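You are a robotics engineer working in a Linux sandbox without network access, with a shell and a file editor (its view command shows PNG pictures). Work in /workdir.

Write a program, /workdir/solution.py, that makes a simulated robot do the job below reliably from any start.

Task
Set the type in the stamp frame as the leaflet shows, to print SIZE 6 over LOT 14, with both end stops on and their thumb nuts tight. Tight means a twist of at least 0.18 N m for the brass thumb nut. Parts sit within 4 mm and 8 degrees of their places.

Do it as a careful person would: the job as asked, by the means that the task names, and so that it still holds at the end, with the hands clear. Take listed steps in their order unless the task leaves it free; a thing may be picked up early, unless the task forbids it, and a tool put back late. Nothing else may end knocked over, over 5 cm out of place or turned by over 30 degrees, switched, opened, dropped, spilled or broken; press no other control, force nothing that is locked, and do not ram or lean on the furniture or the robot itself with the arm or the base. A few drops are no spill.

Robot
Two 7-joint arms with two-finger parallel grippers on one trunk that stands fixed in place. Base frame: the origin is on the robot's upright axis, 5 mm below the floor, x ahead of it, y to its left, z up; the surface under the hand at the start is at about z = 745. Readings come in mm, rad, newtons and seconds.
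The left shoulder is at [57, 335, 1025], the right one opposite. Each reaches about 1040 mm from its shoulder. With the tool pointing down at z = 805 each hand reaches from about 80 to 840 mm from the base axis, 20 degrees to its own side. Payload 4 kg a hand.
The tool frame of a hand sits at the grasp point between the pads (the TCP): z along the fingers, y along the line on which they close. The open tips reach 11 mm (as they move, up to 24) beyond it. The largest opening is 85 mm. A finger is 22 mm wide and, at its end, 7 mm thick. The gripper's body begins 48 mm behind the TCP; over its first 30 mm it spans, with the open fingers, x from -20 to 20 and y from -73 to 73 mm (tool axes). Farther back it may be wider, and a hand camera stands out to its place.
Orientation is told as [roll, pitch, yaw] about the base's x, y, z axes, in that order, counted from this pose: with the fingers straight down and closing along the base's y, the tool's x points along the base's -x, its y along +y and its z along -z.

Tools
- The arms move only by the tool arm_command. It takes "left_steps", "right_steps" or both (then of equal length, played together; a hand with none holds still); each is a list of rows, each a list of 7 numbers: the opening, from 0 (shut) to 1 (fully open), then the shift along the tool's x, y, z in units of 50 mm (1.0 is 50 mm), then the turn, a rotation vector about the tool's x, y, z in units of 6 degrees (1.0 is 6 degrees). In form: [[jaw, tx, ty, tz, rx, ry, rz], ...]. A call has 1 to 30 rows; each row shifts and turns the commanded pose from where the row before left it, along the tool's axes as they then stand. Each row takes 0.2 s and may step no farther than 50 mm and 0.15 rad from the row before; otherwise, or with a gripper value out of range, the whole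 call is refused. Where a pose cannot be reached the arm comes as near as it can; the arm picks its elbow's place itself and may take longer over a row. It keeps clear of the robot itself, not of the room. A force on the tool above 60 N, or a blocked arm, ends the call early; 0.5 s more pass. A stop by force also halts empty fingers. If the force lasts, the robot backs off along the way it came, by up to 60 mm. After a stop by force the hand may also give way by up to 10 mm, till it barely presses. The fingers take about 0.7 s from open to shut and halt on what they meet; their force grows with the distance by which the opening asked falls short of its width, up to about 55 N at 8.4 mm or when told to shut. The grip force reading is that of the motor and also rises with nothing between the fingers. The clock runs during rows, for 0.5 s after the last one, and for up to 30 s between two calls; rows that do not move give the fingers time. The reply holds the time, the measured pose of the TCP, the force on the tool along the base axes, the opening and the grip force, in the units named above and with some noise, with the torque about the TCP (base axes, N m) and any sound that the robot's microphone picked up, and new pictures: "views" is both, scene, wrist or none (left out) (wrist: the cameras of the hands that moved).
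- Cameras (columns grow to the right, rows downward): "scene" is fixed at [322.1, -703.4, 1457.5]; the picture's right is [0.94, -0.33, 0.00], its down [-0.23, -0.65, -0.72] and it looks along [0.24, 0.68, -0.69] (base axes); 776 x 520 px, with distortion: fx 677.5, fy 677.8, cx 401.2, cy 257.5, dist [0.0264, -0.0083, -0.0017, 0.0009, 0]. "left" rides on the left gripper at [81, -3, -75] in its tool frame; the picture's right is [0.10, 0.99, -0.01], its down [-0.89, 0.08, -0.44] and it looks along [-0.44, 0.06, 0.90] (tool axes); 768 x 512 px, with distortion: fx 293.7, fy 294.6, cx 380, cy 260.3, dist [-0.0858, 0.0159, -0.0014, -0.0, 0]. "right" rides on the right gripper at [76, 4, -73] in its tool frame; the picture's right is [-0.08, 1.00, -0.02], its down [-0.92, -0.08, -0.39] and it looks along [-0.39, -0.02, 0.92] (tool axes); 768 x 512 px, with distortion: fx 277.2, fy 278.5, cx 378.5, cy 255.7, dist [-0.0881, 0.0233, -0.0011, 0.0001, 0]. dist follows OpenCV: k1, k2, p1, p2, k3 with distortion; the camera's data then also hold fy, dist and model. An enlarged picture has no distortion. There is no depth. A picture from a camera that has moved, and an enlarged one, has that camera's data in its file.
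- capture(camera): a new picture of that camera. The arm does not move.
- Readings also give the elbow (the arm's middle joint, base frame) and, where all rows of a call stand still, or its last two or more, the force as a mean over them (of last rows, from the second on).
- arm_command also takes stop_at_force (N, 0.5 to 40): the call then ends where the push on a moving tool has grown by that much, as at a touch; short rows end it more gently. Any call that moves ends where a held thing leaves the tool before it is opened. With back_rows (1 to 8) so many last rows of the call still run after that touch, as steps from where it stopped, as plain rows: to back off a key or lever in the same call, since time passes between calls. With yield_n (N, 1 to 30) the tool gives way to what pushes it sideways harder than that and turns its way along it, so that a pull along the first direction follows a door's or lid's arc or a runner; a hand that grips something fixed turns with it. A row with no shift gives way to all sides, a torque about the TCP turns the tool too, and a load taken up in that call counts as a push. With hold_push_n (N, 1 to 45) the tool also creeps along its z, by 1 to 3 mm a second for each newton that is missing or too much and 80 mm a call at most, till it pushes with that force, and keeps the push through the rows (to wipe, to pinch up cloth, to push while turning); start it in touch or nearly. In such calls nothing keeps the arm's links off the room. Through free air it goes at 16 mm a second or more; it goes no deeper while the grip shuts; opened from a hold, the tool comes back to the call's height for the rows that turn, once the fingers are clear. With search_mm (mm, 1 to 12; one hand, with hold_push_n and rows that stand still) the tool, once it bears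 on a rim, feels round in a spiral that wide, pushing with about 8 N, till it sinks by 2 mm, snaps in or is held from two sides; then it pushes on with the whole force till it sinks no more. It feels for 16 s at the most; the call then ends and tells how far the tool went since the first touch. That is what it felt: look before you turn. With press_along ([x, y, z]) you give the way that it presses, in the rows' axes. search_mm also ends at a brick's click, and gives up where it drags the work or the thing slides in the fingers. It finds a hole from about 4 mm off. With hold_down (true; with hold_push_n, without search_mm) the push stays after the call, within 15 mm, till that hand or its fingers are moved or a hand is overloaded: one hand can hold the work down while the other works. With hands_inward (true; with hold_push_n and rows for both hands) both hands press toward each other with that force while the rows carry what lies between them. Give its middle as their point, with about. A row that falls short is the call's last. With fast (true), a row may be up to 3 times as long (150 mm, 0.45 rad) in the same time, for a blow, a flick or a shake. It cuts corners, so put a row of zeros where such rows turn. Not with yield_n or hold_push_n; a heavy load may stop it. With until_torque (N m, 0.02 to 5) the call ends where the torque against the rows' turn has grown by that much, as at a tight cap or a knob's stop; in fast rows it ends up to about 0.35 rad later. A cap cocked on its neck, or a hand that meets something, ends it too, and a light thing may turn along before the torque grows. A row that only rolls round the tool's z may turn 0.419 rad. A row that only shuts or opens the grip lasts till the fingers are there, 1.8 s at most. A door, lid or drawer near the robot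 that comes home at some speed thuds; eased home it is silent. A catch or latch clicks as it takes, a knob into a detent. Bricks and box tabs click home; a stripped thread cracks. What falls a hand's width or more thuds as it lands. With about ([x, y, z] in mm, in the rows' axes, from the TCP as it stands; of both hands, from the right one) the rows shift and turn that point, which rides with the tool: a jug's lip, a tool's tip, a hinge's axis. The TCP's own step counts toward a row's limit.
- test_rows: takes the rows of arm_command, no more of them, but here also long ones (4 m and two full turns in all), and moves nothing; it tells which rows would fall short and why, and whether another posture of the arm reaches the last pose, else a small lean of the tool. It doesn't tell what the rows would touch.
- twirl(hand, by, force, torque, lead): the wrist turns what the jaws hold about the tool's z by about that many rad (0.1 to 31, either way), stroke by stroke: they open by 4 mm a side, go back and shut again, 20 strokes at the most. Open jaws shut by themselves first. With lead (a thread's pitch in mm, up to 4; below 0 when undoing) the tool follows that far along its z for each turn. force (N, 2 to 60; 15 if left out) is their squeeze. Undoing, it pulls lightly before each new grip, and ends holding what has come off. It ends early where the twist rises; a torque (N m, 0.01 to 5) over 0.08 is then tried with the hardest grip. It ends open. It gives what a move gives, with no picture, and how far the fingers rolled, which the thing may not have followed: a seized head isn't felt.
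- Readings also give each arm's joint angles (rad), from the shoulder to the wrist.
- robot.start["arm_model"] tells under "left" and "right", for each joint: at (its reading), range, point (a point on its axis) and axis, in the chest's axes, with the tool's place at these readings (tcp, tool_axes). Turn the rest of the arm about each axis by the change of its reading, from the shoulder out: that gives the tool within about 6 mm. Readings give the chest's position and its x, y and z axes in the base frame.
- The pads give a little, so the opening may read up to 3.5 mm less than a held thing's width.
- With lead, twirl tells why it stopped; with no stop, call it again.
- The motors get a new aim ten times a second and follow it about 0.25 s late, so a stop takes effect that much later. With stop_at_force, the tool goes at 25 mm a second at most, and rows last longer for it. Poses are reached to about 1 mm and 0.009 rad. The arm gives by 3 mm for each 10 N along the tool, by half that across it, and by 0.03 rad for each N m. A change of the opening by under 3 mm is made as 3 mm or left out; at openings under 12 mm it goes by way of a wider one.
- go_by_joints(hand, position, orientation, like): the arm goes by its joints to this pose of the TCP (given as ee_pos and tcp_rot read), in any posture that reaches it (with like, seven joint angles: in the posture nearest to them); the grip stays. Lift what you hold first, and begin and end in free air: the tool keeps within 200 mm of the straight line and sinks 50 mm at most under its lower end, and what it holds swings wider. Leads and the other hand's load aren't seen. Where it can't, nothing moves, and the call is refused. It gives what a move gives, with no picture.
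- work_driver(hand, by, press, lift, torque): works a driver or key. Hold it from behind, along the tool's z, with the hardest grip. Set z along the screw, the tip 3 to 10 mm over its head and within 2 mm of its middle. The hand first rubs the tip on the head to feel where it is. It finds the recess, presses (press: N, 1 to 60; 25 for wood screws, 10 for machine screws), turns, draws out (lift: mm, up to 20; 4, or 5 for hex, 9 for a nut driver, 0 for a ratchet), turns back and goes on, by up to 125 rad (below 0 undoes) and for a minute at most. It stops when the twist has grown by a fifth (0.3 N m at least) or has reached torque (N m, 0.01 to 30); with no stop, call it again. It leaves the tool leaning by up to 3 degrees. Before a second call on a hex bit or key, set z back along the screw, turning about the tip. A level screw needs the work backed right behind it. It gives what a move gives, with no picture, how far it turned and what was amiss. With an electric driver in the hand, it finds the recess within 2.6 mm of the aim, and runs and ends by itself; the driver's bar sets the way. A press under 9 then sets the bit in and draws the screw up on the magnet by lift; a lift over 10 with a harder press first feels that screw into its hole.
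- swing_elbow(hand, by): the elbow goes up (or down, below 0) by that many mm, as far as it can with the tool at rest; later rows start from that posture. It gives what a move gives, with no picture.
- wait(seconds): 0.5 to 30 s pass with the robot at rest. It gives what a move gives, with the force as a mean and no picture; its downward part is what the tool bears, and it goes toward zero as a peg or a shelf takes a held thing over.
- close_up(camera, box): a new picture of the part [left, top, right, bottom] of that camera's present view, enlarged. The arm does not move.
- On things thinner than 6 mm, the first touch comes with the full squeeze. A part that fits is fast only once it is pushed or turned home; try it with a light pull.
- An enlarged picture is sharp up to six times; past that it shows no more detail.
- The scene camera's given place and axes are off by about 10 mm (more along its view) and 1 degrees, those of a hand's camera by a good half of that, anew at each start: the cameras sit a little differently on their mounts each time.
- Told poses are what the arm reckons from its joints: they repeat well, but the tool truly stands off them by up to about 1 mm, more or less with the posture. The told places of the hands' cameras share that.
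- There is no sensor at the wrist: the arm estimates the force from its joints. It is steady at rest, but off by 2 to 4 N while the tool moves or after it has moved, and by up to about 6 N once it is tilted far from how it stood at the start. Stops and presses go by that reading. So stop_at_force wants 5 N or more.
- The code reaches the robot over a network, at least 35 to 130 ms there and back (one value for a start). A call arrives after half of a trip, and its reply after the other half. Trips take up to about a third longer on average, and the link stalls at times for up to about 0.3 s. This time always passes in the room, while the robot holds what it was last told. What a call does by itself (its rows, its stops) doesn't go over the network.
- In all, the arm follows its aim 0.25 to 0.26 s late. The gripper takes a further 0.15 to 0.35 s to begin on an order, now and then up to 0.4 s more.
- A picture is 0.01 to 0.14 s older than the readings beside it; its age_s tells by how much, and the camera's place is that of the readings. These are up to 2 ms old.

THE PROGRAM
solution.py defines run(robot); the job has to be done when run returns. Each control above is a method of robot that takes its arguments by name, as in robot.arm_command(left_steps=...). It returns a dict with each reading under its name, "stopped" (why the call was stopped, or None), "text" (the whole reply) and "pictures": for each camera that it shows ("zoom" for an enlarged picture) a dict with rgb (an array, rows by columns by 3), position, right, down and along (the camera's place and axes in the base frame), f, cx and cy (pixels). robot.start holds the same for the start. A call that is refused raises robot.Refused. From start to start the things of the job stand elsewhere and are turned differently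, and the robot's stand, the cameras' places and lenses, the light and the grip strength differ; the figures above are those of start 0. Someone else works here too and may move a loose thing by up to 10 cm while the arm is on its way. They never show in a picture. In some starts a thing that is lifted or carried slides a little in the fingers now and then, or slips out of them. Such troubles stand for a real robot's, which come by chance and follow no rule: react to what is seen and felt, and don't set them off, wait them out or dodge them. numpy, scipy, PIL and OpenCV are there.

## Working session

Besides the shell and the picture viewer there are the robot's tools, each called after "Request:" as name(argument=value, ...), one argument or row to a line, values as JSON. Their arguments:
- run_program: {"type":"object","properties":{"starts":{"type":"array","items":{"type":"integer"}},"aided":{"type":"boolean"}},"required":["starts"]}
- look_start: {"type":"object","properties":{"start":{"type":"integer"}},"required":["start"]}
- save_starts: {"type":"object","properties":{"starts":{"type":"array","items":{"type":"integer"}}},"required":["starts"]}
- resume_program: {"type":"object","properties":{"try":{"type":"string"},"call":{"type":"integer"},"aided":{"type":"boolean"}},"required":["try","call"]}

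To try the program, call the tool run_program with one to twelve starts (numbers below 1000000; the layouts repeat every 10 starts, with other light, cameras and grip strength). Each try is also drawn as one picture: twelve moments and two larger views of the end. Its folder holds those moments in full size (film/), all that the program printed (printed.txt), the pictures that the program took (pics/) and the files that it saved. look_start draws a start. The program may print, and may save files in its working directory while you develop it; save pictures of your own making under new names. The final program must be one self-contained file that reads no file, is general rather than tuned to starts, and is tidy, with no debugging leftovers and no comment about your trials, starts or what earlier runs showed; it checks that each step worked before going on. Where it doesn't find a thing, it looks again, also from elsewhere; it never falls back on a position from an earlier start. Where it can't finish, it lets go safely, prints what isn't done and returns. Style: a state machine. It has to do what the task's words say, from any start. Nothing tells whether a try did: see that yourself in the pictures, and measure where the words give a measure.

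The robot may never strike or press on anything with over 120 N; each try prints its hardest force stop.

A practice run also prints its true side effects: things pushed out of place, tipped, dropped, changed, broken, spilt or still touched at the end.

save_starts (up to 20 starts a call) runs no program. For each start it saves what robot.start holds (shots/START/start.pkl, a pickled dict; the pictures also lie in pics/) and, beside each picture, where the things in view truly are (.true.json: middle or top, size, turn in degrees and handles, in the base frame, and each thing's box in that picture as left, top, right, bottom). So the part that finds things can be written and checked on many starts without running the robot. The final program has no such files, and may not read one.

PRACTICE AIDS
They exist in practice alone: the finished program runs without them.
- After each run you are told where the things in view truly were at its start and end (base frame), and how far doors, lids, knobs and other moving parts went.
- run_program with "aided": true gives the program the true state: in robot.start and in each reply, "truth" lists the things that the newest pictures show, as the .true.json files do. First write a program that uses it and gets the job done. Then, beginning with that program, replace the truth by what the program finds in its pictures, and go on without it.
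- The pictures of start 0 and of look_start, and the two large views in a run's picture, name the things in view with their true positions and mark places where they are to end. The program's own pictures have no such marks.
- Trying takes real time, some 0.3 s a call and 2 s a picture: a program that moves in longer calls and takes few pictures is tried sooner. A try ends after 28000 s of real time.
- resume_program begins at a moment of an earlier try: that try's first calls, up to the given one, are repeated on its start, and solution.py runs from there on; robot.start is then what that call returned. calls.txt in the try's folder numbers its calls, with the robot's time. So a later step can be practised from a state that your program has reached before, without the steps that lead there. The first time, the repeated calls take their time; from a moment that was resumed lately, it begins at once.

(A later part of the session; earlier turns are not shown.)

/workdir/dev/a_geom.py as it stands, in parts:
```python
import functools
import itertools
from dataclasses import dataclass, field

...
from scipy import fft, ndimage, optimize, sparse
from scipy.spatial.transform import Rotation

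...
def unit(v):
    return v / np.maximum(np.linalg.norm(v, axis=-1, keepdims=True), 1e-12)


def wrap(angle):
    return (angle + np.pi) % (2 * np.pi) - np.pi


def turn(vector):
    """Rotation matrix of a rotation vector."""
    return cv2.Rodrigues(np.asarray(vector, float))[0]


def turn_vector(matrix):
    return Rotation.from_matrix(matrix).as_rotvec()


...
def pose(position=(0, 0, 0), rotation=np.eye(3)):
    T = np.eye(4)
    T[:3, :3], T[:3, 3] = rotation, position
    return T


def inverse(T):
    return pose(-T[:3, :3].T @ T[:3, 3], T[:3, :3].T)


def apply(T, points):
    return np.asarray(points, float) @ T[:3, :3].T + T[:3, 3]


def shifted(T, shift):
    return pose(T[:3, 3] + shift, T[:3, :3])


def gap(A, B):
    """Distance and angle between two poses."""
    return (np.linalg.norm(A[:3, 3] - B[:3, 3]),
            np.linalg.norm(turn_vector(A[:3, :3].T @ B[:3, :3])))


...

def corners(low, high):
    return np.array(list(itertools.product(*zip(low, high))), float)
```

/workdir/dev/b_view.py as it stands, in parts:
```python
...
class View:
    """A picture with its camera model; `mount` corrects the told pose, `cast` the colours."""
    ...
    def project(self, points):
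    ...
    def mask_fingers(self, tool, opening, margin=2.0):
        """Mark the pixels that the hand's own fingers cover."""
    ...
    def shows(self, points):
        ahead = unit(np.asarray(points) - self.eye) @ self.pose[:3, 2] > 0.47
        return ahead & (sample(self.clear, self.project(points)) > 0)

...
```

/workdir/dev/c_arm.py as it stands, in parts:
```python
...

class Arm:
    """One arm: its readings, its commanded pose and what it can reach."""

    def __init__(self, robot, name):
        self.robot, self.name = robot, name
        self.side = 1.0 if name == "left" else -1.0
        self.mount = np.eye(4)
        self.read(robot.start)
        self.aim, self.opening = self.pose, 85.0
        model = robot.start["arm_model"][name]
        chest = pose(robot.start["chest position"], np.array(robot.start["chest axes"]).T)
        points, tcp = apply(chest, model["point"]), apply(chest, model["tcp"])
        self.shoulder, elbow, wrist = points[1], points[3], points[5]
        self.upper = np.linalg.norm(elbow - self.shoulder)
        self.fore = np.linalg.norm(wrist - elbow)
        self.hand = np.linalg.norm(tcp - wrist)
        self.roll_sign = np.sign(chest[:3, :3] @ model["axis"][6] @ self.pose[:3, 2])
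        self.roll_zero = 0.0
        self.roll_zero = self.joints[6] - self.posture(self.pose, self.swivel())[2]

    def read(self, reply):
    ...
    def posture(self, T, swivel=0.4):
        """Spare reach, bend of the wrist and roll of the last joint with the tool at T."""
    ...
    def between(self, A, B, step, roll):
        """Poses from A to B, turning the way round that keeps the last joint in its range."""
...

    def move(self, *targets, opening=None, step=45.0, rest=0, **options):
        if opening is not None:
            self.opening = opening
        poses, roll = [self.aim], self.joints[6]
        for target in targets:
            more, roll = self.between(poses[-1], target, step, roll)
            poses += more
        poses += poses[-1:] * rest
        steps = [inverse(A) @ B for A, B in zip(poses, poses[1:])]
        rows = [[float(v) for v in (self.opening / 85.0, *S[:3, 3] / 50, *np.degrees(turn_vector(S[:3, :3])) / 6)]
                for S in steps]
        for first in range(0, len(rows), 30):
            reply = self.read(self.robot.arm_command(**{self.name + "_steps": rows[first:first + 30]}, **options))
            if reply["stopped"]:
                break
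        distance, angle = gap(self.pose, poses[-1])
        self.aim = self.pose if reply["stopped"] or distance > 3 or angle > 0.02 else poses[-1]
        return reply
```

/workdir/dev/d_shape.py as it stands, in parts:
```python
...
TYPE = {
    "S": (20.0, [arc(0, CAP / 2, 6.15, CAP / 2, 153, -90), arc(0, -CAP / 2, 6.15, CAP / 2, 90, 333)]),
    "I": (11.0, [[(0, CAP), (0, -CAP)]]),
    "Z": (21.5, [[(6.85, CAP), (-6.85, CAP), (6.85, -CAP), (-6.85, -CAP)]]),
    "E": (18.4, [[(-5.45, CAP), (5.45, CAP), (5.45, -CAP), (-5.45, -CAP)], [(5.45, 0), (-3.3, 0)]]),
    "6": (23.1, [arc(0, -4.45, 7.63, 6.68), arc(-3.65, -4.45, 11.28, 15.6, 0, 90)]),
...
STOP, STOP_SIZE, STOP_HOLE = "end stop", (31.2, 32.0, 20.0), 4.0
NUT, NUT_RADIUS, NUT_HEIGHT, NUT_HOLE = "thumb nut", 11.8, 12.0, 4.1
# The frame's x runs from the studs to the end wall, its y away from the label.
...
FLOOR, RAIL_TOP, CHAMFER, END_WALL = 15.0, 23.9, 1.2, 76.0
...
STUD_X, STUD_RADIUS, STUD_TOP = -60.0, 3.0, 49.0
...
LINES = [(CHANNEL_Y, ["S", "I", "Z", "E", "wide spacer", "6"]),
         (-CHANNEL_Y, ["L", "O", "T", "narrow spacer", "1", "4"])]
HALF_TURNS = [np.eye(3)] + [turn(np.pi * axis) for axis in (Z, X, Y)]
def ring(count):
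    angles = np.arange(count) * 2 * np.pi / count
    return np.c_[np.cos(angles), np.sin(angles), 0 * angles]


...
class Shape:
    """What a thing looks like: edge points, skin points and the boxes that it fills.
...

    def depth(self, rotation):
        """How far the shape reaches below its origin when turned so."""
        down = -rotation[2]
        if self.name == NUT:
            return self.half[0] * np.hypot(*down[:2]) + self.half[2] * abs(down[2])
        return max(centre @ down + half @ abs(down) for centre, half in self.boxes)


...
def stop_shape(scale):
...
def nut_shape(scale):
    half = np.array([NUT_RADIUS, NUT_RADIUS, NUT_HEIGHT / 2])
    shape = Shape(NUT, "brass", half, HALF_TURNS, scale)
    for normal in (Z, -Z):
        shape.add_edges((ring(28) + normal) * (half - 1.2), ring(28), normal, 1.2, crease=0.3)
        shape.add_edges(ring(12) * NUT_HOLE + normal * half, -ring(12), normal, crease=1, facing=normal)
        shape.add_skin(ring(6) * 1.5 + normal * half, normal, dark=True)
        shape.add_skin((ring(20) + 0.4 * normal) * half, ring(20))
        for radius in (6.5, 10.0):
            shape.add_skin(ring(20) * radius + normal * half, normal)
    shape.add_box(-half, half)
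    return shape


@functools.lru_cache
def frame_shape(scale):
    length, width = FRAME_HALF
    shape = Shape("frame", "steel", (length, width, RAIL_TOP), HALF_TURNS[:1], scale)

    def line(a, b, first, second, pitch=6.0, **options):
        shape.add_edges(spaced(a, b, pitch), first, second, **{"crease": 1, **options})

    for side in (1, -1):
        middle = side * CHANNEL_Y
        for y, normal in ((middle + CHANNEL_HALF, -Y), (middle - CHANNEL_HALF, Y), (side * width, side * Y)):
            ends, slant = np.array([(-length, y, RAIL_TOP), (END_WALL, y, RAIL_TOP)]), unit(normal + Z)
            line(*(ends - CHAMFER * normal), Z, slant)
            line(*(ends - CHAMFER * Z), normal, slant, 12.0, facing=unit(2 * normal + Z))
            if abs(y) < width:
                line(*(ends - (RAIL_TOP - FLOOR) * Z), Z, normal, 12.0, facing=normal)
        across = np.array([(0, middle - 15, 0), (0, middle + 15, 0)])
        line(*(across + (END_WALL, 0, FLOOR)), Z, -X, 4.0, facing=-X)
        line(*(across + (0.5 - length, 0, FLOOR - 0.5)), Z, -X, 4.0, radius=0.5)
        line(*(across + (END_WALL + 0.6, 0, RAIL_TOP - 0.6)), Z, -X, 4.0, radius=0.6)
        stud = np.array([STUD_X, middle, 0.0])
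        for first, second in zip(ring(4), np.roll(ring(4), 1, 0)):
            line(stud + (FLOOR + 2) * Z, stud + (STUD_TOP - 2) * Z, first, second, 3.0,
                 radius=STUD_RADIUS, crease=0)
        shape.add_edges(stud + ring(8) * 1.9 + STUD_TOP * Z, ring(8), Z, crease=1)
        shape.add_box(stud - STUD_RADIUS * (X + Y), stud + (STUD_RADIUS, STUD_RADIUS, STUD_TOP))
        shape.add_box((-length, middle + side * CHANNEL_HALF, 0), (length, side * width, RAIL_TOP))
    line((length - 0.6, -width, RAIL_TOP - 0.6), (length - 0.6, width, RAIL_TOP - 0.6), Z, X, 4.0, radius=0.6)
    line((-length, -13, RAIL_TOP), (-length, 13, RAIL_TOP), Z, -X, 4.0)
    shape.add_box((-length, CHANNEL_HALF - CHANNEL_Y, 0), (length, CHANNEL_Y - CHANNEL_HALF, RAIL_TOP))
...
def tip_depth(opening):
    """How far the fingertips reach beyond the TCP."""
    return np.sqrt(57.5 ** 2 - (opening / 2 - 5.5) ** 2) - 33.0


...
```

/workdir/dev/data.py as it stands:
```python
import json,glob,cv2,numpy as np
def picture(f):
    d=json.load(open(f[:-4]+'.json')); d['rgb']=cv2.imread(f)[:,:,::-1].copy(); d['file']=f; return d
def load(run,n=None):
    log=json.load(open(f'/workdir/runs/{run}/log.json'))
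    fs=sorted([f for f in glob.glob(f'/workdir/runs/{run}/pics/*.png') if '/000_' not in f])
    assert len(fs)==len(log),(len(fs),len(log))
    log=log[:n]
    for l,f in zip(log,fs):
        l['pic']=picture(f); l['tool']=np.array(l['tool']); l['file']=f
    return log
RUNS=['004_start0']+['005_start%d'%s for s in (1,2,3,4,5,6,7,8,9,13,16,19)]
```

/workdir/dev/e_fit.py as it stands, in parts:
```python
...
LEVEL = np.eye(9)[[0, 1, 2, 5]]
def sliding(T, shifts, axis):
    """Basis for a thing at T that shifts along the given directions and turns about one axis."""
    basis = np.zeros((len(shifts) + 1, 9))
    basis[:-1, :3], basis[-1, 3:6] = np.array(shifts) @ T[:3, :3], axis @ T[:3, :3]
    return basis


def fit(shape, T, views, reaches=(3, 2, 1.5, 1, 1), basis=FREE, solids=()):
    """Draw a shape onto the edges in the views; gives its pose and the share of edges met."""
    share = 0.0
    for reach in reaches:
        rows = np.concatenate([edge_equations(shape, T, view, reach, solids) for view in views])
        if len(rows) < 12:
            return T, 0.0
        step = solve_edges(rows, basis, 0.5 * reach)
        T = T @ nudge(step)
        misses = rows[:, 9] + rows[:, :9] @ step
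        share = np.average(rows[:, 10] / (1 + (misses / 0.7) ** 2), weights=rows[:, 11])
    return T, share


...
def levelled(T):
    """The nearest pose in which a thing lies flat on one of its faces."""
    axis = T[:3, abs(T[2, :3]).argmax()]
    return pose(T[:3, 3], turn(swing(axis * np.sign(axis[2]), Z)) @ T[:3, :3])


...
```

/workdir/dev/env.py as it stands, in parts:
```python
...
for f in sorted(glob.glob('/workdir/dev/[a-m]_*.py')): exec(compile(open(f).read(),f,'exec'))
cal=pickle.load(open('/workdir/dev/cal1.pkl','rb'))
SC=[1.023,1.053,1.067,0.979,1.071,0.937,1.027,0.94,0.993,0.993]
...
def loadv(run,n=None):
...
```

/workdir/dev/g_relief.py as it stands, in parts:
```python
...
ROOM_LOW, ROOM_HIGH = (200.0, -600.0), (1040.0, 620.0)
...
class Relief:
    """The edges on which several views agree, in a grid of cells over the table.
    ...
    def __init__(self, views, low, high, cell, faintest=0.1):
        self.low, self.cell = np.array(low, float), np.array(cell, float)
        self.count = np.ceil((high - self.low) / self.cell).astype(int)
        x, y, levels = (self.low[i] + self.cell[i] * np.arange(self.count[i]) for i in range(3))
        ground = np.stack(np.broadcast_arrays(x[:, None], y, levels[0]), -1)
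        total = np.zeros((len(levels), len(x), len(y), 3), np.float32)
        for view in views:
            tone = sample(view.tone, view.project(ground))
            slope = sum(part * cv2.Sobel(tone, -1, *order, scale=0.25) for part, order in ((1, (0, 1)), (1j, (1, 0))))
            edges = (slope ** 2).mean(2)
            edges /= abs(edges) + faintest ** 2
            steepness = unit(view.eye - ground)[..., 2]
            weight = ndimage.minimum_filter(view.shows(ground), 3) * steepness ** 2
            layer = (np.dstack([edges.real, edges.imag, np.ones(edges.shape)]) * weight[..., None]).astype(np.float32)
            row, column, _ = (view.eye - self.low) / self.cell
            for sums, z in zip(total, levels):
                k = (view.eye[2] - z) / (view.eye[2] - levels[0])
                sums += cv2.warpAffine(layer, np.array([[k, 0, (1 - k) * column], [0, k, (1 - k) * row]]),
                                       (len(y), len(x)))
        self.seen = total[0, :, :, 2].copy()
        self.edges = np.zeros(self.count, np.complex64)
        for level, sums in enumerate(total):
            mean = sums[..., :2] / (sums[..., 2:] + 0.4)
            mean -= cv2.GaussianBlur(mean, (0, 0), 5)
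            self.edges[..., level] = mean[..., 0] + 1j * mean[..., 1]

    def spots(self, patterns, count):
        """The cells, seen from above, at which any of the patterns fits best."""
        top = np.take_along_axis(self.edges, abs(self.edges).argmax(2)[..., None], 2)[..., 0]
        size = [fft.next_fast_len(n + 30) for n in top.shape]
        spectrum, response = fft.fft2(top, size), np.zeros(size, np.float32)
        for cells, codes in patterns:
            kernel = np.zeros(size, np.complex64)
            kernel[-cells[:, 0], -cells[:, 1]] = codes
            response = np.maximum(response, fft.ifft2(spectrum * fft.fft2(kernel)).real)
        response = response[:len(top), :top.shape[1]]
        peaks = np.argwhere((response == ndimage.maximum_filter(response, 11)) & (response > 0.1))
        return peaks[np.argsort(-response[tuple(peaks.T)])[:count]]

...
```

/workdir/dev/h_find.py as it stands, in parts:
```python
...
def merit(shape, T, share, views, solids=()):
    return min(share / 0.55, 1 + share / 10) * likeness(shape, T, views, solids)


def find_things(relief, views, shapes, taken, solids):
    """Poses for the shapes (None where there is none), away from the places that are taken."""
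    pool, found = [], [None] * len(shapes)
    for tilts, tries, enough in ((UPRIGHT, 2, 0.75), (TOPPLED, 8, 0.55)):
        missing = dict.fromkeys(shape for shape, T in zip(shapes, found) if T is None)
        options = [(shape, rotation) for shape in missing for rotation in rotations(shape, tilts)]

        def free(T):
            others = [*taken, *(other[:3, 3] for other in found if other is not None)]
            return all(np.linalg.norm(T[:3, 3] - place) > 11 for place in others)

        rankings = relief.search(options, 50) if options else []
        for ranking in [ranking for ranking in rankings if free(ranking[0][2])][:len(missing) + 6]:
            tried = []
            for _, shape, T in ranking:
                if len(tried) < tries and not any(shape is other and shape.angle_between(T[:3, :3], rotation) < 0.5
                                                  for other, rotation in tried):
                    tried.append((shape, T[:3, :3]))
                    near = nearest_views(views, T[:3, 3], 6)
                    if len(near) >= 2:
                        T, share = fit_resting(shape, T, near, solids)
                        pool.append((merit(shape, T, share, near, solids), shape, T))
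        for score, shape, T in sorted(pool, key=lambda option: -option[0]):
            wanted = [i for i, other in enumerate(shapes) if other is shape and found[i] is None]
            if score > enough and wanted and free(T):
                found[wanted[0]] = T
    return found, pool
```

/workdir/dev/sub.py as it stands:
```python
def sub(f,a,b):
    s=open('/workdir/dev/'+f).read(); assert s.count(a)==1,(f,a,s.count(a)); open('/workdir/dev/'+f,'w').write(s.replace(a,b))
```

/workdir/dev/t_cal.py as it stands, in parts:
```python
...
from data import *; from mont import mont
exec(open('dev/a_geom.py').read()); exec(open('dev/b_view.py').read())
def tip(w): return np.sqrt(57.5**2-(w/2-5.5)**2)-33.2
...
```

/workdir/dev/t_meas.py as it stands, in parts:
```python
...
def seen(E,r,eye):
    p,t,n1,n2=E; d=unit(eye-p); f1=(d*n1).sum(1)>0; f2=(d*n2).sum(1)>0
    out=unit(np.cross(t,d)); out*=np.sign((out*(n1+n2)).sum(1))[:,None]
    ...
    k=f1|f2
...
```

View /workdir/v/m.png

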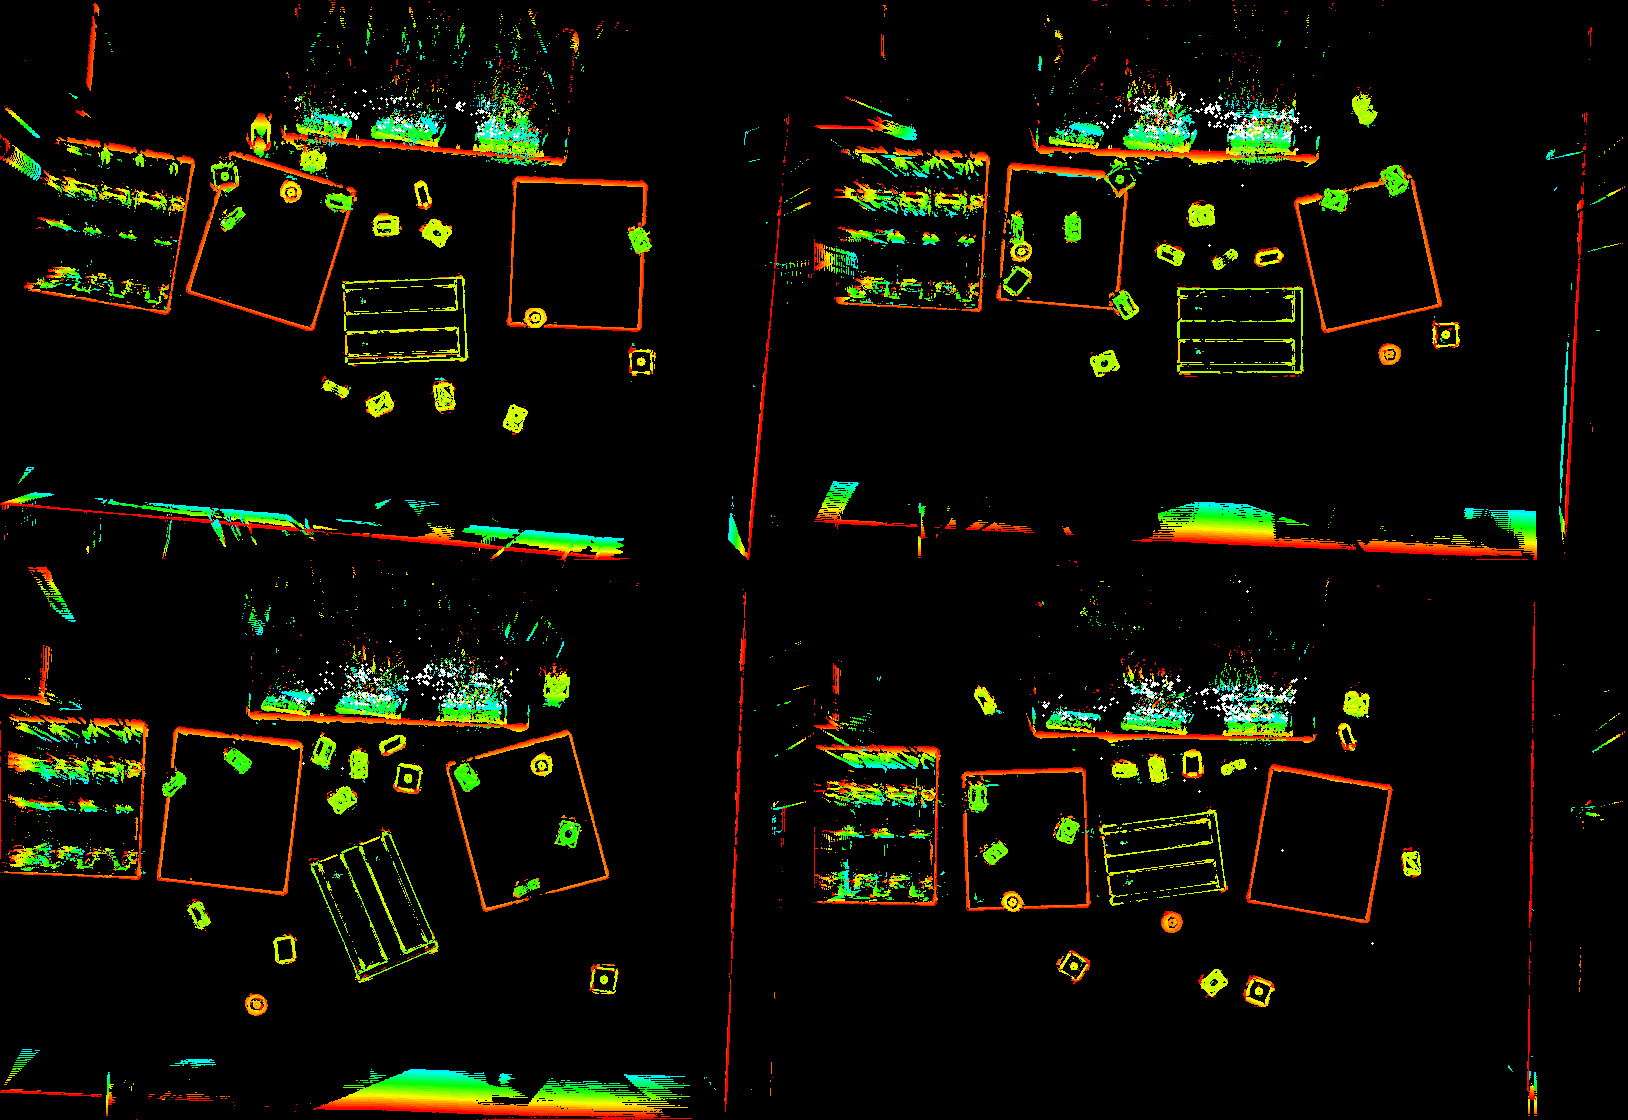

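```bash
cd /workdir; python - <<'EOF'
exec(open('/workdir/dev/sub.py').read())
sub('a_geom.py',"import functools","import enum\nimport functools")
sub('a_geom.py',"from dataclasses import dataclass, field","from dataclasses import dataclass")
sub('a_geom.py',"from scipy.spatial.transform","from scipy.spatial import KDTree\nfrom scipy.spatial.transform")
sub('a_geom.py','''def corners(low, high):
    return np.array(list(itertools.product(*zip(low, high))), float)
''','''def corners(low, high):
    return np.array(list(itertools.product(*zip(low, high))), float)


def box_surface(low, high, pitch):
    axes = [np.linspace(a, b, int((b - a) / pitch) + 2) for a, b in zip(low, high)]
    grid = np.stack(np.meshgrid(*axes), -1).reshape(-1, 3)
    return grid[((grid == low) | (grid == high)).any(1)]
''')
sub('d_shape.py','''    def depth(self, rotation):
        """How far the shape reaches below its origin when turned so."""
        down = -rotation[2]
        if self.name == NUT:
            return self.half[0] * np.hypot(*down[:2]) + self.half[2] * abs(down[2])
        return max(centre @ down + half @ abs(down) for centre, half in self.boxes)
''','''    def extent(self, direction):
        """How far the shape reaches from its origin in a direction given in its own axes."""
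        if self.name == NUT:
            return self.half[0] * np.hypot(*direction[:2]) + self.half[2] * abs(direction[2])
        return max(centre @ direction + half @ abs(direction) for centre, half in self.boxes)

    def bottom(self, T):
        return T[2, 3] - self.extent(-T[2, :3])

    @functools.cached_property
    def surface(self):
        return np.concatenate([box_surface(centre - half, centre + half, 5.0) for centre, half in self.boxes])
''')
sub('d_shape.py',"11.8, 12.0, 4.1","11.7, 12.0, 4.1")
sub('d_shape.py','''    shape = Shape(NUT, "brass", half, HALF_TURNS, scale)''','''    turns = [turn(yaw * Z) @ flip for flip in HALF_TURNS[::2] for yaw in np.radians(range(0, 360, 30))]
    shape = Shape(NUT, "brass", half, turns, scale)''')
sub('e_fit.py',"        share = np.average(rows[:, 10] / (1 + (misses / 0.7) ** 2), weights=rows[:, 11])\n","""        met = rows[:, 10] / (1 + (misses / 0.7) ** 2)
        share = min(np.average(met, weights=rows[:, 11] * (0.15 + rows[:, axis] ** 2)) for axis in (0, 1))
""")
sub('g_relief.py',"        self.seen = total[0, :, :, 2].copy()\n","")
sub('g_relief.py',"    def spots(",'''    def points(self):
        """The places where the views clearly agree on an edge."""
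        strength = abs(self.edges)
        cells = np.argwhere(strength.max(2) > np.maximum(np.median(strength, 2) + 0.2, 0.35))
        return self.low + self.cell * np.c_[cells, strength.argmax(2)[tuple(cells.T)]]

    def spots(''')
sub('h_find.py',"def find_things(relief, views, shapes, taken, solids):","def find_things(relief, views, shapes, table, taken, solids):")
sub('h_find.py',"            if score > enough and wanted and free(T):","            if score > enough and wanted and free(T) and shape.bottom(T) > table - 4:")
sub('h_find.py',"    return found, pool","    LOG('pool',[(p[1].name,round(p[0],2),p[2][:3,3].round()) for p in sorted(pool,key=lambda p:-p[0])[:len(shapes)+4]])\n    return found")
sub('h_find.py',"share / 0.55","share / 0.5")
sub('c_arm.py',"        self.mount = np.eye(4)\n","        self.mount, self.cast = None, None\n")
s=open('/workdir/dev/c_arm.py').read()
s=s[:s.index("    def move(self")]+'''    def strain(self, T):
        """How awkward a tool pose is: 0 where it is easy, infinite where it is out of reach."""
        spare, bend, roll = self.posture(T)
        margins = np.array([(spare - 14) / 40, (480 - spare) / 60, (bend - 0.35) / 0.3,
                            (2.0 - bend) / 0.2, (2.8 - abs(roll)) / 0.4])
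        return np.sum(np.maximum(1 - margins, 0) ** 2) if margins.min() > 0 else np.inf

    def path(self, targets, step=45.0):
        poses, roll = [self.aim], self.joints[6]
        for target in targets:
            more, roll = self.between(poses[-1], target, step, roll)
            poses += more
        return poses

    def move(self, *targets, opening=None, step=45.0, rest=0, **options):
        """Go through the targets; tells whether the tool got to the last of them."""
        if opening is not None:
            self.opening = opening
        poses = self.path(targets, step)
        poses += poses[-1:] * rest
        steps = [inverse(A) @ B for A, B in zip(poses, poses[1:])]
        rows = [[float(v) for v in (self.opening / WIDE_OPEN, *S[:3, 3] / 50, *np.degrees(turn_vector(S[:3, :3])) / 6)]
                for S in steps]
        for first in range(0, len(rows), 30):
            reply = self.read(self.robot.arm_command(**{self.name + "_steps": rows[first:first + 30]}, **options))
            if reply["stopped"]:
                break
        distance, angle = gap(self.pose, poses[-1])
        LOG('  mv',self.name[0],len(rows),poses[-1][:3,3].round(1),'err',(self.pose[:3,3]-poses[-1][:3,3]).round(1),round(angle,3),'F',self.force,'w',self.width,'q',self.joints[4:],options or '',reply=reply)
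        arrived = not reply["stopped"] and distance < 3 and angle < 0.03
        self.aim = poses[-1] if arrived else self.pose
        return arrived

    def shift(self, way, **options):
        return self.move(shifted(self.aim, way), **options)

    def steer(self, target, **options):
        """Go to a pose nearby, making up for what the tool lags behind its aim."""
        return self.move(self.aim @ inverse(self.pose) @ target, **options)

    def settle(self, target):
        """Bring the tool onto a pose nearby as exactly as the arm allows."""
        for _ in range(3):
            distance, angle = gap(self.pose, target)
            if distance < 0.4 and angle < 0.008:
                break
            self.steer(target)

    def set_opening(self, opening):
        self.move(self.aim, opening=opening, rest=1)

    def picture(self):
        return self.read(self.robot.capture(camera=self.name))["pictures"][self.name]

    def view_of(self, picture, tool):
        view = View(picture, self.mount, self.cast)
        view.mask_fingers(tool, self.width)
        return view

    def look(self):
        return self.view_of(self.picture(), self.pose)

    def look_closely(self, view, points):
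        """An enlarged picture of the points, which the present view shows."""
        pixels = view.project(points)
        box = np.clip([pixels.min(0) - 15, pixels.max(0) + 15], 0, view.size).ravel()
        reply = self.robot.close_up(camera=self.name, box=[int(v) for v in box])
        return self.view_of(reply["pictures"]["zoom"], self.pose)


'''
s=s.replace("class Arm:","WIDE_OPEN = 85.0\n\n\nclass Arm:").replace("self.pose, 85.0","self.pose, WIDE_OPEN")
open('/workdir/dev/c_arm.py','w').write(s)
s=open('/workdir/dev/d_shape.py').read()
s+='''@functools.lru_cache
def hand_boxes(width, opening):
    """Boxes round the hand's half at y > 0 as it shuts from the opening to the width, and their margins."""
    y, z = opening / 2, tip_depth(width)
    boxes = np.array([(-11, width / 2, z - 38, 11, y + 7.5, z, 0),
                      (-7.5, y, z - 40, 7.5, y + 13.5, z - 6.5, 0),
                      (-18, y - 8, z - 66, 18, y + 33, z - 37, 2),
                      (-20, -70, -80, 20, 70, -42, 4),
                      (-42, -45, -340, 42, 45, -76, 6),
                      (-56, -18, -126, 0, 18, -85, 6),
                      (0, -24, -120, 108, 24, -72, 6),
                      (0, -45, -176, 83, 45, -138, 6)])
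    outline = np.array([corners(box[:3], box[3:6]) for box in boxes])
    return boxes[:, None, :3], boxes[:, None, 3:6], boxes[:, 6], np.hstack([outline, outline * (1, -1, 1)])


def clearance(tool, width, opening, obstacles, table):
    """The room left between the hand and the nearest obstacle point or the table."""
    low, high, margins, outline = hand_boxes(width, opening)
    room = (apply(tool, outline)[..., 2].min(1) - table - 1 - 2 * margins).min()
    if room > 0:
        local = (obstacles - tool[:3, 3]) @ tool[:3, :3]
        local[:, 1] = abs(local[:, 1])
        local = local[(local[:, 1] < 95) & (local[:, 2] < 45) & (abs(local[:, 0]) < np.where(local[:, 2] < -45, 135, 42))]
        room = min(room, (np.maximum(low - local, local - high).max(2).min(1, initial=30) - margins).min())
    return room


'''
open('/workdir/dev/d_shape.py','w').write(s)
EOF
cat > dev/i_scene.py <<'EOF'
# ---------------------------------------------------------------- what lies where

@dataclass(eq=False)
class Part:
    """A thing to be set: `seat` is its place in the frame's axes, `pose` where it was last seen."""
    shape: Shape
    seat: np.ndarray
    pose: np.ndarray = None
    lost: bool = True
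    seated: bool = False
    tight: bool = False
    tries: int = 0

    @property
    def done(self):
        return self.seated and (self.tight or self.shape.name != NUT)


def parts_in_order(scale):
    parts = []
    for y, names in LINES:
        x = END_WALL * scale
        for name in names:
            shape = (type_shape if name in TYPE else spacer_shape)(name, scale)
            parts.append(Part(shape, pose((x - shape.half[0], y * scale, FLOOR * scale + shape.half[2]))))
            x -= 2 * shape.half[0]
    for shape, base in ((stop_shape(scale), FLOOR), (nut_shape(scale), FLOOR + STOP_SIZE[2])):
        parts += [Part(shape, pose(np.multiply((STUD_X, y, base), scale) + shape.half * Z)) for y, _ in LINES]
    return parts


def upright_sheet(features, low_points, table):
    """Points round the leaflet's stand, from the features seen on its sloping face."""
    high = features[features[:, 2] > table + 45]
    if len(high) < 15:
        return np.zeros((0, 3))
    trios = high[np.random.default_rng(0).integers(len(high), size=(200, 3))]
    normals = unit(np.cross(trios[:, 1] - trios[:, 0], trios[:, 2] - trios[:, 0]) + 1e-6)
    near = abs(normals @ high.T - (normals * trios[:, 0]).sum(1)[:, None]) < 4
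    face = high[near[near.sum(1).argmax()]]
    normal = np.linalg.svd(face - face.mean(0), full_matrices=False)[2][2]
    normal *= -np.sign(normal[0])
    across = unit(np.cross(Z, normal))
    T = pose(face.mean(0), np.c_[across, np.cross(normal, across), normal])
    face, foot = apply(inverse(T), face)[:, 0], apply(inverse(T), low_points)
    span = np.r_[face, foot[(abs(foot[:, 2]) < 5) & (foot[:, 0] > face.min() - 70) & (foot[:, 0] < face.max() + 70), 0]]
    points = apply(T, box_surface((span.min() - 2, -300, -120), (span.max() + 2, 300, 2), 9.0))
    return points[(points[:, 2] > table) & (points[:, 2] < table + 290)]


class Scene:
    """The frame, the parts and everything else that stands on the table."""

    def __init__(self, frame_pose, scale):
        self.frame, self.frame_pose, self.scale = frame_shape(scale), frame_pose, scale
        self.parts = parts_in_order(scale)
        self.clutter, self.visited = np.zeros((0, 3)), np.zeros((0, 2))

    @property
    def table(self):
        return self.frame_pose[2, 3]

    def things(self, without=None):
        return [(self.frame, self.frame_pose)] + [(part.shape, part.pose) for part in self.parts
                                                  if part is not without and not part.lost]

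    def solids(self, point, without=None):
        """The boxes near a point that may hide something there."""
        return [solid for shape, T in self.things(without) for solid in shape.solids(T)
                if np.linalg.norm(T[:3, 3] - point) < 60 + shape.half[0]]

    def obstacles(self, without=None):
        points = np.concatenate([self.clutter] + [apply(T, shape.surface) for shape, T in self.things(without)])
        return points[points[:, 2] > self.table + 4]

    def put_frame(self, T):
        for part in self.parts:
            if part.seated:
                part.pose = T @ inverse(self.frame_pose) @ part.pose
        self.frame_pose = T

    def refit_frame(self, views, held=()):
        """Follow the frame to where the views show it; tells whether it is there."""
        solids = [*held, *(solid for part in self.parts if part.seated for solid in part.shape.solids(part.pose))]
        T, share = fit(self.frame, self.frame_pose, views, (4, 2.5, 1.5, 1, 1), LEVEL, solids)
        LOG('  frame',round(share,2),T[:3,3].round(1),(T[:3,3]-self.frame_pose[:3,3]).round(1),round(gap(T,self.frame_pose)[1],3))
        if share > 0.45:
            self.put_frame(T)
        return share > 0.45

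    def refit(self, part, views):
        """Follow a loose part to where the views show it; tells whether it is there."""
        solids = self.solids(part.pose[:3, 3], part)
        T, share = fit(part.shape, part.pose, views, (4, 2.5, 1.5, 1, 1), sliding(part.pose, (X, Y), Z), solids)
        score = merit(part.shape, T, share, views, solids)
        LOG('  refit',part.shape.name,round(share,2),round(score,2),T[:3,3].round(1),(T[:3,3]-part.pose[:3,3]).round(1),round(gap(T,part.pose)[1],3))
        part.lost = share < 0.45 or score < 0.55
        if not part.lost:
            part.pose = T
        return not part.lost

    def find_parts(self, views, low, high):
        """Find anew the loose parts that were lost or last seen in the given area; gives its relief."""
        relief = Relief(views, (*low, self.table), (*high, self.table + 66), (1.5, 1.5, 2.5))
        sought = [part for part in self.parts if not part.seated and (
            part.lost or ((part.pose[:2, 3] > np.add(low, 110)) & (part.pose[:2, 3] < np.add(high, -110))).all())]
        for part in sought:
            part.lost = True
        known = self.things()
        found = find_things(relief, views, [part.shape for part in sought], self.table,
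                            [T[:3, 3] for _, T in known], [solid for shape, T in known for solid in shape.solids(T)])
        for part, T in zip(sought, found):
            if T is not None:
                part.pose, part.lost = T, False
        return relief

    def map_clutter(self, relief, features):
        """Keep what the survey saw, other than the frame and the parts, as obstacle points."""
        points = relief.points()
        points = points[np.unique(np.round(points / 4), axis=0, return_index=True)[1]]
        points = points[KDTree(points).query(points, 3)[0][:, 2] < 6]
        known = np.concatenate([apply(T, shape.surface)[:, :2] for shape, T in self.things()])
        points = points[KDTree(known).query(points[:, :2])[0] > 9]
        self.clutter = np.r_[points, upright_sheet(features, points, self.table)]
        self.visited = np.r_[self.visited, known[::20]]

    def free_spots(self, part):
        """Bare places on the table where a part can be put down, the roomiest first."""
        taken = np.r_[self.clutter, self.obstacles(part)][:, :2]
        grid = np.mgrid[330:700:15, -420:421:15].reshape(2, -1).T
        grid = grid[KDTree(self.visited).query(grid)[0] < 90]
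        room = KDTree(taken).query(grid)[0]
        spots = []
        for i in np.argsort(0.1 * np.linalg.norm(grid - self.frame_pose[:2, 3], axis=1) - np.minimum(room, 85)):
            if room[i] > 50 and all(np.linalg.norm(grid[i] - spot) > 80 for spot in spots):
                spots.append(grid[i])
        return spots[:8]


EOF
cat > dev/j_plan.py <<'EOF'
# ---------------------------------------------------------------- planning a grasp

HOVER = 105.0      # height of the TCP over the table between two places
JAW_ROOM = 9.0     # how much wider than a part the fingers open
LEANS = np.radians([0, 10, -10, 20, -20, 28, -28, 35, -35, 55, -55])


@dataclass
class Plan:
    """`grasp` is the tool's pose in the part's axes; `goal` is in the frame's axes if `final`."""
    arm: Arm
    grasp: np.ndarray
    width: float
    cost: float = 0.0
    goal: np.ndarray = None
    final: bool = False


def upper_face(rotation):
    """The axis of a thing, in its own axes, that points most nearly up."""
    axis = abs(rotation[2]).argmax()
    return np.sign(rotation[2, axis]) * np.eye(3)[axis]


def quarter_turns(shape, rotation):
    """How many quarter turns a thing is from lying face up."""
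    return min(round(1 - (S @ upper_face(rotation))[2]) for S in shape.symmetries)


def grasps(shape, rotation):
    """Ways to hold a thing that lies so: the tool's pose in its axes, the width held and a cost."""
    up = upper_face(rotation)
    top = shape.half @ abs(up)
    pad = np.mgrid[-10:11:2, 0:1, -29:0:2].reshape(3, -1).T
    if shape.name == NUT:
        closings, depths, offsets = [*ring(12), Z, -Z], (1.4 * top, top), (0,)
    else:
        above_rails = 2 * shape.half[2] - (RAIL_TOP - FLOOR) * shape.scale
        closings, depths, offsets = [X, -X, Y, -Y, Z, -Z], (above_rails - 2.6, 6.5), (0, 2.5, -2.5, 5, -5, 7.5, -7.5)
    for closing in (closing for closing in closings if abs(closing @ up) < 0.01):
        along = np.cross(up, closing)
        near, far = shape.extent(closing), shape.extent(-closing)
        for lean in LEANS:
            axes = np.c_[along, closing, -up] @ turn(lean * Y)
            for depth in (*depths, 1.4 * top) if abs(lean) > 0.4 else depths:
                patch = pad @ axes.T
                tip = (top - depth + 11 * abs(np.sin(lean))) * up + (near - far) / 2 * closing
                patch = patch[(patch + tip) @ up < top] @ along
                for offset in offsets:
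                    area = 4 * np.clip(shape.extent(along) - abs(patch - patch.mean() + offset), 0, 1).sum()
                    if area > 40:
                        position = tip + (offset - patch.mean()) * along - tip_depth(near + far) * axes[:, 2]
                        yield pose(position, axes), near + far, 3 * abs(lean) + 0.05 * abs(offset) + 150 / area


class Planner:
    """Finds how to get one part to its seat, if need be by way of bare places on the table."""

    def __init__(self, scene, arms, part):
        self.scene, self.arms, self.part = scene, arms, part
        self.obstacles = scene.obstacles(part)
        self.tree = KDTree(self.obstacles[:, :2])
        self.nearby = functools.lru_cache(None)(self.obstacles_near)
        self.chance = np.random.default_rng(part.tries)

    def obstacles_near(self, x, y, radius):
        """The points near a place; higher ones count from farther away, as the hand is wider there."""
        distance = np.linalg.norm(self.obstacles[:, :2] - (x, y), axis=1)
        return self.obstacles[distance < radius + 2 * (self.obstacles[:, 2] - self.scene.table - 25).clip(0)]

    def cost(self, arm, tool, width, room_wanted):
        """The cost of going down to a tool pose: infinite if it is out of reach or in something."""
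        strain = arm.strain(tool)
        if strain < np.inf:
            strain += arm.strain(shifted(tool, (self.scene.table + HOVER - tool[2, 3]) * Z))
        if strain == np.inf:
            return strain
        obstacles = self.nearby(*np.round(tool[:2, 3], -1), 70 if tool[2, 2] < -0.92 else 230)
        room = clearance(tool, width, width + JAW_ROOM, obstacles, self.scene.table)
        return strain + 3 * max(1 - room / room_wanted, 0) ** 2 if room > 0.3 else np.inf

    def picks(self, T):
        plans = [Plan(arm, grasp, width, cost + self.cost(arm, T @ grasp, width, 4.0))
                 for grasp, width, cost in grasps(self.part.shape, T[:3, :3]) for arm in self.arms]
        plans = [plan for plan in plans if plan.cost < np.inf]
        for plan in plans:
            tool = T @ plan.grasp
            plan.cost += (gap(plan.arm.pose, tool)[0] / 1500 + 0.04 * abs(plan.arm.posture(tool)[2] - plan.arm.joints[6])
                          + self.chance.uniform(0, max(self.part.tries - 4, 0)))
        return sorted(plans, key=lambda plan: plan.cost)

    def to_seat(self, picks):
        """The best of the picks with which the part can go straight to its seat."""
        shape, best = self.part.shape, None
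        for pick, S in itertools.product(picks, shape.symmetries):
            if best and pick.cost > best.cost:
                break
            goal = self.part.seat @ pose(rotation=S)
            local = goal @ pick.grasp
            if local[2, 2] < -0.85 and (abs(local[2, 1]) < 0.1 if shape.name == NUT else abs(local[1, 1]) > 0.99):
                tool = self.scene.frame_pose @ local
                rolls = [pick.arm.posture(T)[2] for T in (tool, self.part.pose @ pick.grasp)]
                cost = pick.cost + self.cost(pick.arm, tool, pick.width, 2.5) + 0.05 * np.ptp(rolls)
                if cost < (best.cost if best else np.inf):
                    best = Plan(pick.arm, pick.grasp, pick.width, cost, goal, True)
        return best

    def to_table(self, picks, rotation, turns_left):
        """Ways to put the part on a bare place, at most so many quarter turns from face up, best first."""
        shape, plans, kinds = self.part.shape, [], {}
        for pick in picks:
            kinds.setdefault((pick.arm, *np.round(pick.grasp[:3, 1:3], 1).flat), []).append(pick)
        for pick, tip in itertools.product((pick for kind in kinds.values() for pick in kind[:1]), (0, 1, -1)):
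            rest = levelled(pose(rotation=rotation @ turn(tip * np.pi / 2 * pick.grasp[:3, 1])))[:3, :3]
            lean = np.arccos(np.clip(-rest[2] @ pick.grasp[:3, 2], -1, 1))
            if quarter_turns(shape, rest) > turns_left or lean > 1.05:
                continue
            for (rank, spot), yaw in itertools.product(enumerate(self.spots), np.radians(range(0, 360, 30))):
                goal = pose((*spot, self.scene.table + shape.extent(-rest[2])), turn(yaw * Z) @ rest)
                cost = pick.cost + lean + 0.15 * rank + 0.1 * abs(wrap(yaw))
                plans.append(Plan(pick.arm, pick.grasp, pick.width, cost, goal))
        for limit in (0.5, np.inf):
            for plan in sorted(plans, key=lambda plan: plan.cost):
                if self.cost(plan.arm, plan.goal @ plan.grasp, plan.width, 2.0) < limit:
                    yield plan

    @functools.cached_property
    def spots(self):
        return self.scene.free_spots(self.part)

    def first_step(self, picks, T, stops):
        """The first move of a way to the seat with so many stops on the table."""
        if not stops:
            return self.to_seat(picks)
        for plan in itertools.islice(self.to_table(picks, T[:3, :3], stops - 1), 0, 24 // stops, 3):
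            if self.first_step(self.picks(plan.goal), plan.goal, stops - 1):
                return plan
        return None

    def plan(self, held=None, aside=False):
        """The next move for the part; with `aside` it only has to get out of the way."""
        T = self.part.pose
        picks = [held] if held else self.picks(T)
        for stops in () if aside else range(3):
            plan = self.first_step(picks, T, stops)
            if plan:
                return plan
        return next(self.to_table(picks, T[:3, :3], 2), None)


EOF
cat > dev/log.py <<'EOF'
import time as _time
np.set_printoptions(suppress=True, linewidth=250, legacy='1.25')
_LOGF=None; _T0=_time.time()
def LOG(*a,reply=None):
    global _LOGF
    if _LOGF is None: _LOGF=open('log.txt','w',buffering=1)
    if reply is not None:
        a=(*a,{k:v for k,v in reply.items() if v is not None and not k.startswith(('left','right','chest','truth','text','pictures'))})
    print('%4d'%(_time.time()-_T0),*a,file=_LOGF)
EOF
sed -i 's|^cal=pickle|np.set_printoptions(suppress=True, linewidth=250, precision=2, legacy="1.25")\ndef LOG(*a,**k): pass\ncal=pickle|' dev/env.py
cat > /tmp/t9.py <<'EOF'
exec(open('dev/env.py').read())
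fr=pickle.load(open('dev/frames.pkl','rb')); pts=pickle.load(open('dev/pts.pkl','rb')); out={}
for run in RUNS:
    L=loadv(run,14); V=[l['v'] for l in L]; sc=Scene(*fr[run]); t=time.time()
    R=sc.find_parts(V,ROOM_LOW,ROOM_HIGH); sc.map_clutter(R,pts[run])
    print(run,round(time.time()-t,1),[p.shape.name for p in sc.parts if p.lost],len(sc.clutter),len(sc.obstacles()),[tuple(s) for s in sc.free_spots(None)])
    out[run]=(fr[run],[p.pose for p in sc.parts],sc.clutter,sc.visited)
pickle.dump(out,open('dev/scenes.pkl','wb'))
EOF
python /tmp/t9.py
```

```text
004_start0 12.1 [] 15990 19614 [(360, 135), (420, 210), (660, -240), (645, 210), (420, -255), (345, -225), (360, -75), (360, 15)]
005_start1 19.0 [] 16095 20848 [(405, -150), (405, 120), (645, -210), (405, -15), (435, 270), (435, -315), (615, -405), (480, -420)]
005_start2 21.3 [] 16323 21495 [(375, -60), (345, 135), (420, -180), (345, 30), (405, 345), (645, 270), (645, -150), (450, -105)]
005_start3 18.6 [] 13350 17280 [(390, 135), (390, 330), (375, -150), (330, 210), (330, 75), (675, -330), (480, 0), (495, -330)]
005_start4 12.7 [] 17880 22219 [(360, 120), (360, 30), (495, 225), (375, -105), (390, 210), (450, -195), (495, 330), (435, -285)]
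005_start5 19.5 [] 17015 19953 [(420, -90), (435, -195), (375, 90), (360, 195), (405, 270), (465, -270), (360, 0), (510, -105)]
005_start6 16.1 [] 16186 20522 [(480, -90), (360, 75), (390, -45), (375, 165), (420, -150), (675, 315), (435, 390), (435, -270)]
005_start7 16.7 [] 17096 20319 [(375, -30), (420, 285), (630, -150), (360, 90), (360, -135), (480, 390), (465, -195), (465, 210)]
005_start8 11.0 [] 17416 20585 [(435, 105), (420, 240), (435, 0), (420, 330), (450, -210), (375, -60), (465, 405), (375, -165)]
005_start9 16.0 [] 15902 19706 [(345, 180), (510, 285), (390, 285), (360, -90), (645, -150), (480, -75), (540, 195), (345, -180)]
005_start13 10.2 [] 11695 15494 [(375, 120), (330, 195), (345, 285), (420, -150), (435, 330), (450, 150), (480, -300), (330, -120)]
005_start16 16.4 [] 16948 21019 [(480, -90), (390, -45), (360, 135), (420, -150), (645, 300), (435, 390), (345, 225), (420, -255)]
005_start19 19.9 [] 13823 17994 [(345, 195), (510, 285), (390, 285), (360, -90), (645, -150), (480, -75), (525, 375), (540, 195)]
```

```bash
cd /workdir; cat > dev/t_plan.py <<'EOF'
exec(open('dev/env.py').read())
import types
scenes=pickle.load(open('dev/scenes.pkl','rb'))
def world(run):
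    fr,poses,cl,vis=scenes[run]; sc=Scene(*fr); sc.clutter,sc.visited=cl,vis
    for p,T in zip(sc.parts,poses): p.pose,p.lost=T,False
    rb=types.SimpleNamespace(start=pickle.load(open('shots/%s/start.pkl'%run.split('start')[1],'rb')))
    return sc,[Arm(rb,n) for n in('left','right')]
def solve(sc,arms,p):
    o=p.shape.name[:3]+':'; t=time.time()
    for k in range(5):
        pl=Planner(sc,arms,p).plan()
        if pl is None: o+='NONE'; break
        tool=p.pose@pl.grasp; goal=sc.frame_pose@pl.goal if pl.final else pl.goal
        o+='%s%d/%.1f'%(pl.arm.name[0],np.degrees(np.arccos(min(-tool[2,2],1)))+.5,pl.cost)
        p.pose=goal
        if pl.final: break
        o+='>(%d,%d,%d,%d)'%(*goal[:2,3],quarter_turns(p.shape,goal[:3,:3]),np.degrees(np.arccos(min(1,-(goal@pl.grasp)[2,2]))))
    p.pose=sc.frame_pose@p.seat; p.seated=True
    return o+(' %.0fs'%(time.time()-t) if time.time()-t>1.5 else '')
if __name__=='__main__':
  for run in RUNS[:10]+RUNS[11:12]:
    sc,arms=world(run); t=time.time()
    print(run[4:],' '.join(solve(sc,arms,p) for p in sc.parts),round(time.time()-t))
EOF
python dev/t_plan.py
```

```text
start0 S:r0/1.1 I:r0/2.6 Z:l0/1.2 E:NONE wid:l20/6.7>(405,60,0,19)l0/1.4 6:r0/1.3 L:l10/3.7>(405,60,0,10)r10/2.3 2s O:r10/2.4 T:l10/2.6 nar:l28/5.9 1:l0/2.3 4:r0/0.9>(405,30,0,0)r0/1.2 2s end:r10/2.1 end:l20/3.7 thu:l28/6.0 thu:r0/1.1 10
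start1 S:r28/8.4>(405,120,0,28)l0/1.1 I:l0/2.6 Z:r10/2.3 E:l0/1.7 wid:l0/1.3 6:l10/1.9 L:l0/1.2 O:l0/1.0 T:l18/1.2 nar:r0/2.3 1:l0/2.9 4:r10/2.6 end:l10/2.6 end:r0/1.0 thu:r5/1.4 thu:l0/1.2 8
start2 S:l20/2.4 I:r0/2.1 Z:r0/2.1 E:l0/1.5 wid:l0/1.2 6:l0/1.0 L:l0/1.0 O:r0/0.9 T:l10/1.8>(375,-60,0,10)l0/1.2 2s nar:r20/4.4 1:l0/1.7 4:NONE end:r0/1.2 end:r20/2.6 thu:r0/1.2 thu:r0/1.3 7
start3 S:l10/3.2>(390,135,0,10)l0/1.2 I:r28/6.9 Z:r0/2.0 E:l0/1.8 wid:l10/5.0 6:l0/1.3 L:NONE O:l0/1.2 T:l10/6.8 nar:NONE 1:l0/4.5 4:NONE end:l0/1.2 end:l0/1.2 thu:l0/1.3 thu:l0/1.1 7
start4 S:r55/5.8>(495,225,0,55)l0/1.0 I:r0/2.1 Z:r0/1.1 E:l0/1.4 wid:l0/1.3 6:NONE L:NONE O:r0/0.8 T:l0/1.3 nar:l10/4.3 1:r0/1.7 4:r10/4.0 end:r20/3.3 end:l0/1.0 thu:l34/6.4>(660,45,0,54)l0/1.3 thu:r0/1.0 8
start5 S:l0/1.9 I:l0/2.9 Z:l0/1.5 E:l0/1.6 wid:r0/1.5 6:l0/1.3 L:l35/4.2>(420,-90,0,35)r0/1.4 2s O:r18/2.1 T:l0/1.8 nar:r0/2.7 1:NONE 4:r0/1.2 end:r0/2.0 end:l0/2.1 thu:r10/2.2 thu:l0/1.2 7
start6 S:NONE I:r0/2.6 Z:r10/2.2 E:l0/1.6 wid:l20/5.4>(480,-90,0,19)r0/1.4 2s 6:r0/1.3 L:NONE O:l0/0.9 T:NONE nar:l0/2.5 1:l0/2.7 4:r0/1.2 end:l10/2.1>(480,-90,0,10)r0/1.2 end:l0/1.2 thu:l10/2.5 thu:r10/1.8 8
start7 S:l10/2.2 I:l10/5.5 Z:l10/2.7 E:r0/1.7 wid:l0/3.3 6:r0/1.4 L:l0/1.5 O:r10/2.3 T:l0/1.5 nar:r10/5.0 1:l20/6.9 4:r0/1.3 end:l0/1.3 end:l0/1.2 thu:l0/1.6 thu:l10/4.3 6
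start8 S:l10/1.9 I:r28/6.3 Z:r10/3.2 E:l0/2.0>(435,105,0,0)l0/1.8 2s wid:l0/1.4 6:l0/1.5 L:l0/1.3 O:r0/1.1 T:l20/4.5>(435,105,0,19)l0/1.2 2s nar:r20/6.8>(435,105,0,20)l0/2.6 1:l10/2.4>(435,105,0,10)l0/2.2 2s 4:r0/1.8 end:NONE end:l28/6.3 thu:l0/3.9 thu:r10/1.9 11
start9 S:r0/1.2 I:l0/2.8 Z:l0/1.7 E:l10/3.2>(345,180,0,9)r0/1.8 wid:NONE 6:NONE L:l0/1.3 O:l0/1.0 T:l10/2.0 nar:r10/3.8 1:r0/2.3 4:r0/1.2 end:l10/2.9 end:r0/1.2 thu:r0/1.1 thu:l0/1.5 7
start16 S:NONE I:r0/2.6 Z:r10/2.2 E:l0/1.5 wid:NONE 6:r0/1.2 L:NONE O:l0/0.9 T:NONE nar:l0/2.6 1:l0/2.8 4:r0/1.2 end:l10/2.0 end:l0/1.2 thu:r0/1.2 thu:l55/6.6>(480,210,0,54)l0/1.3 6
```

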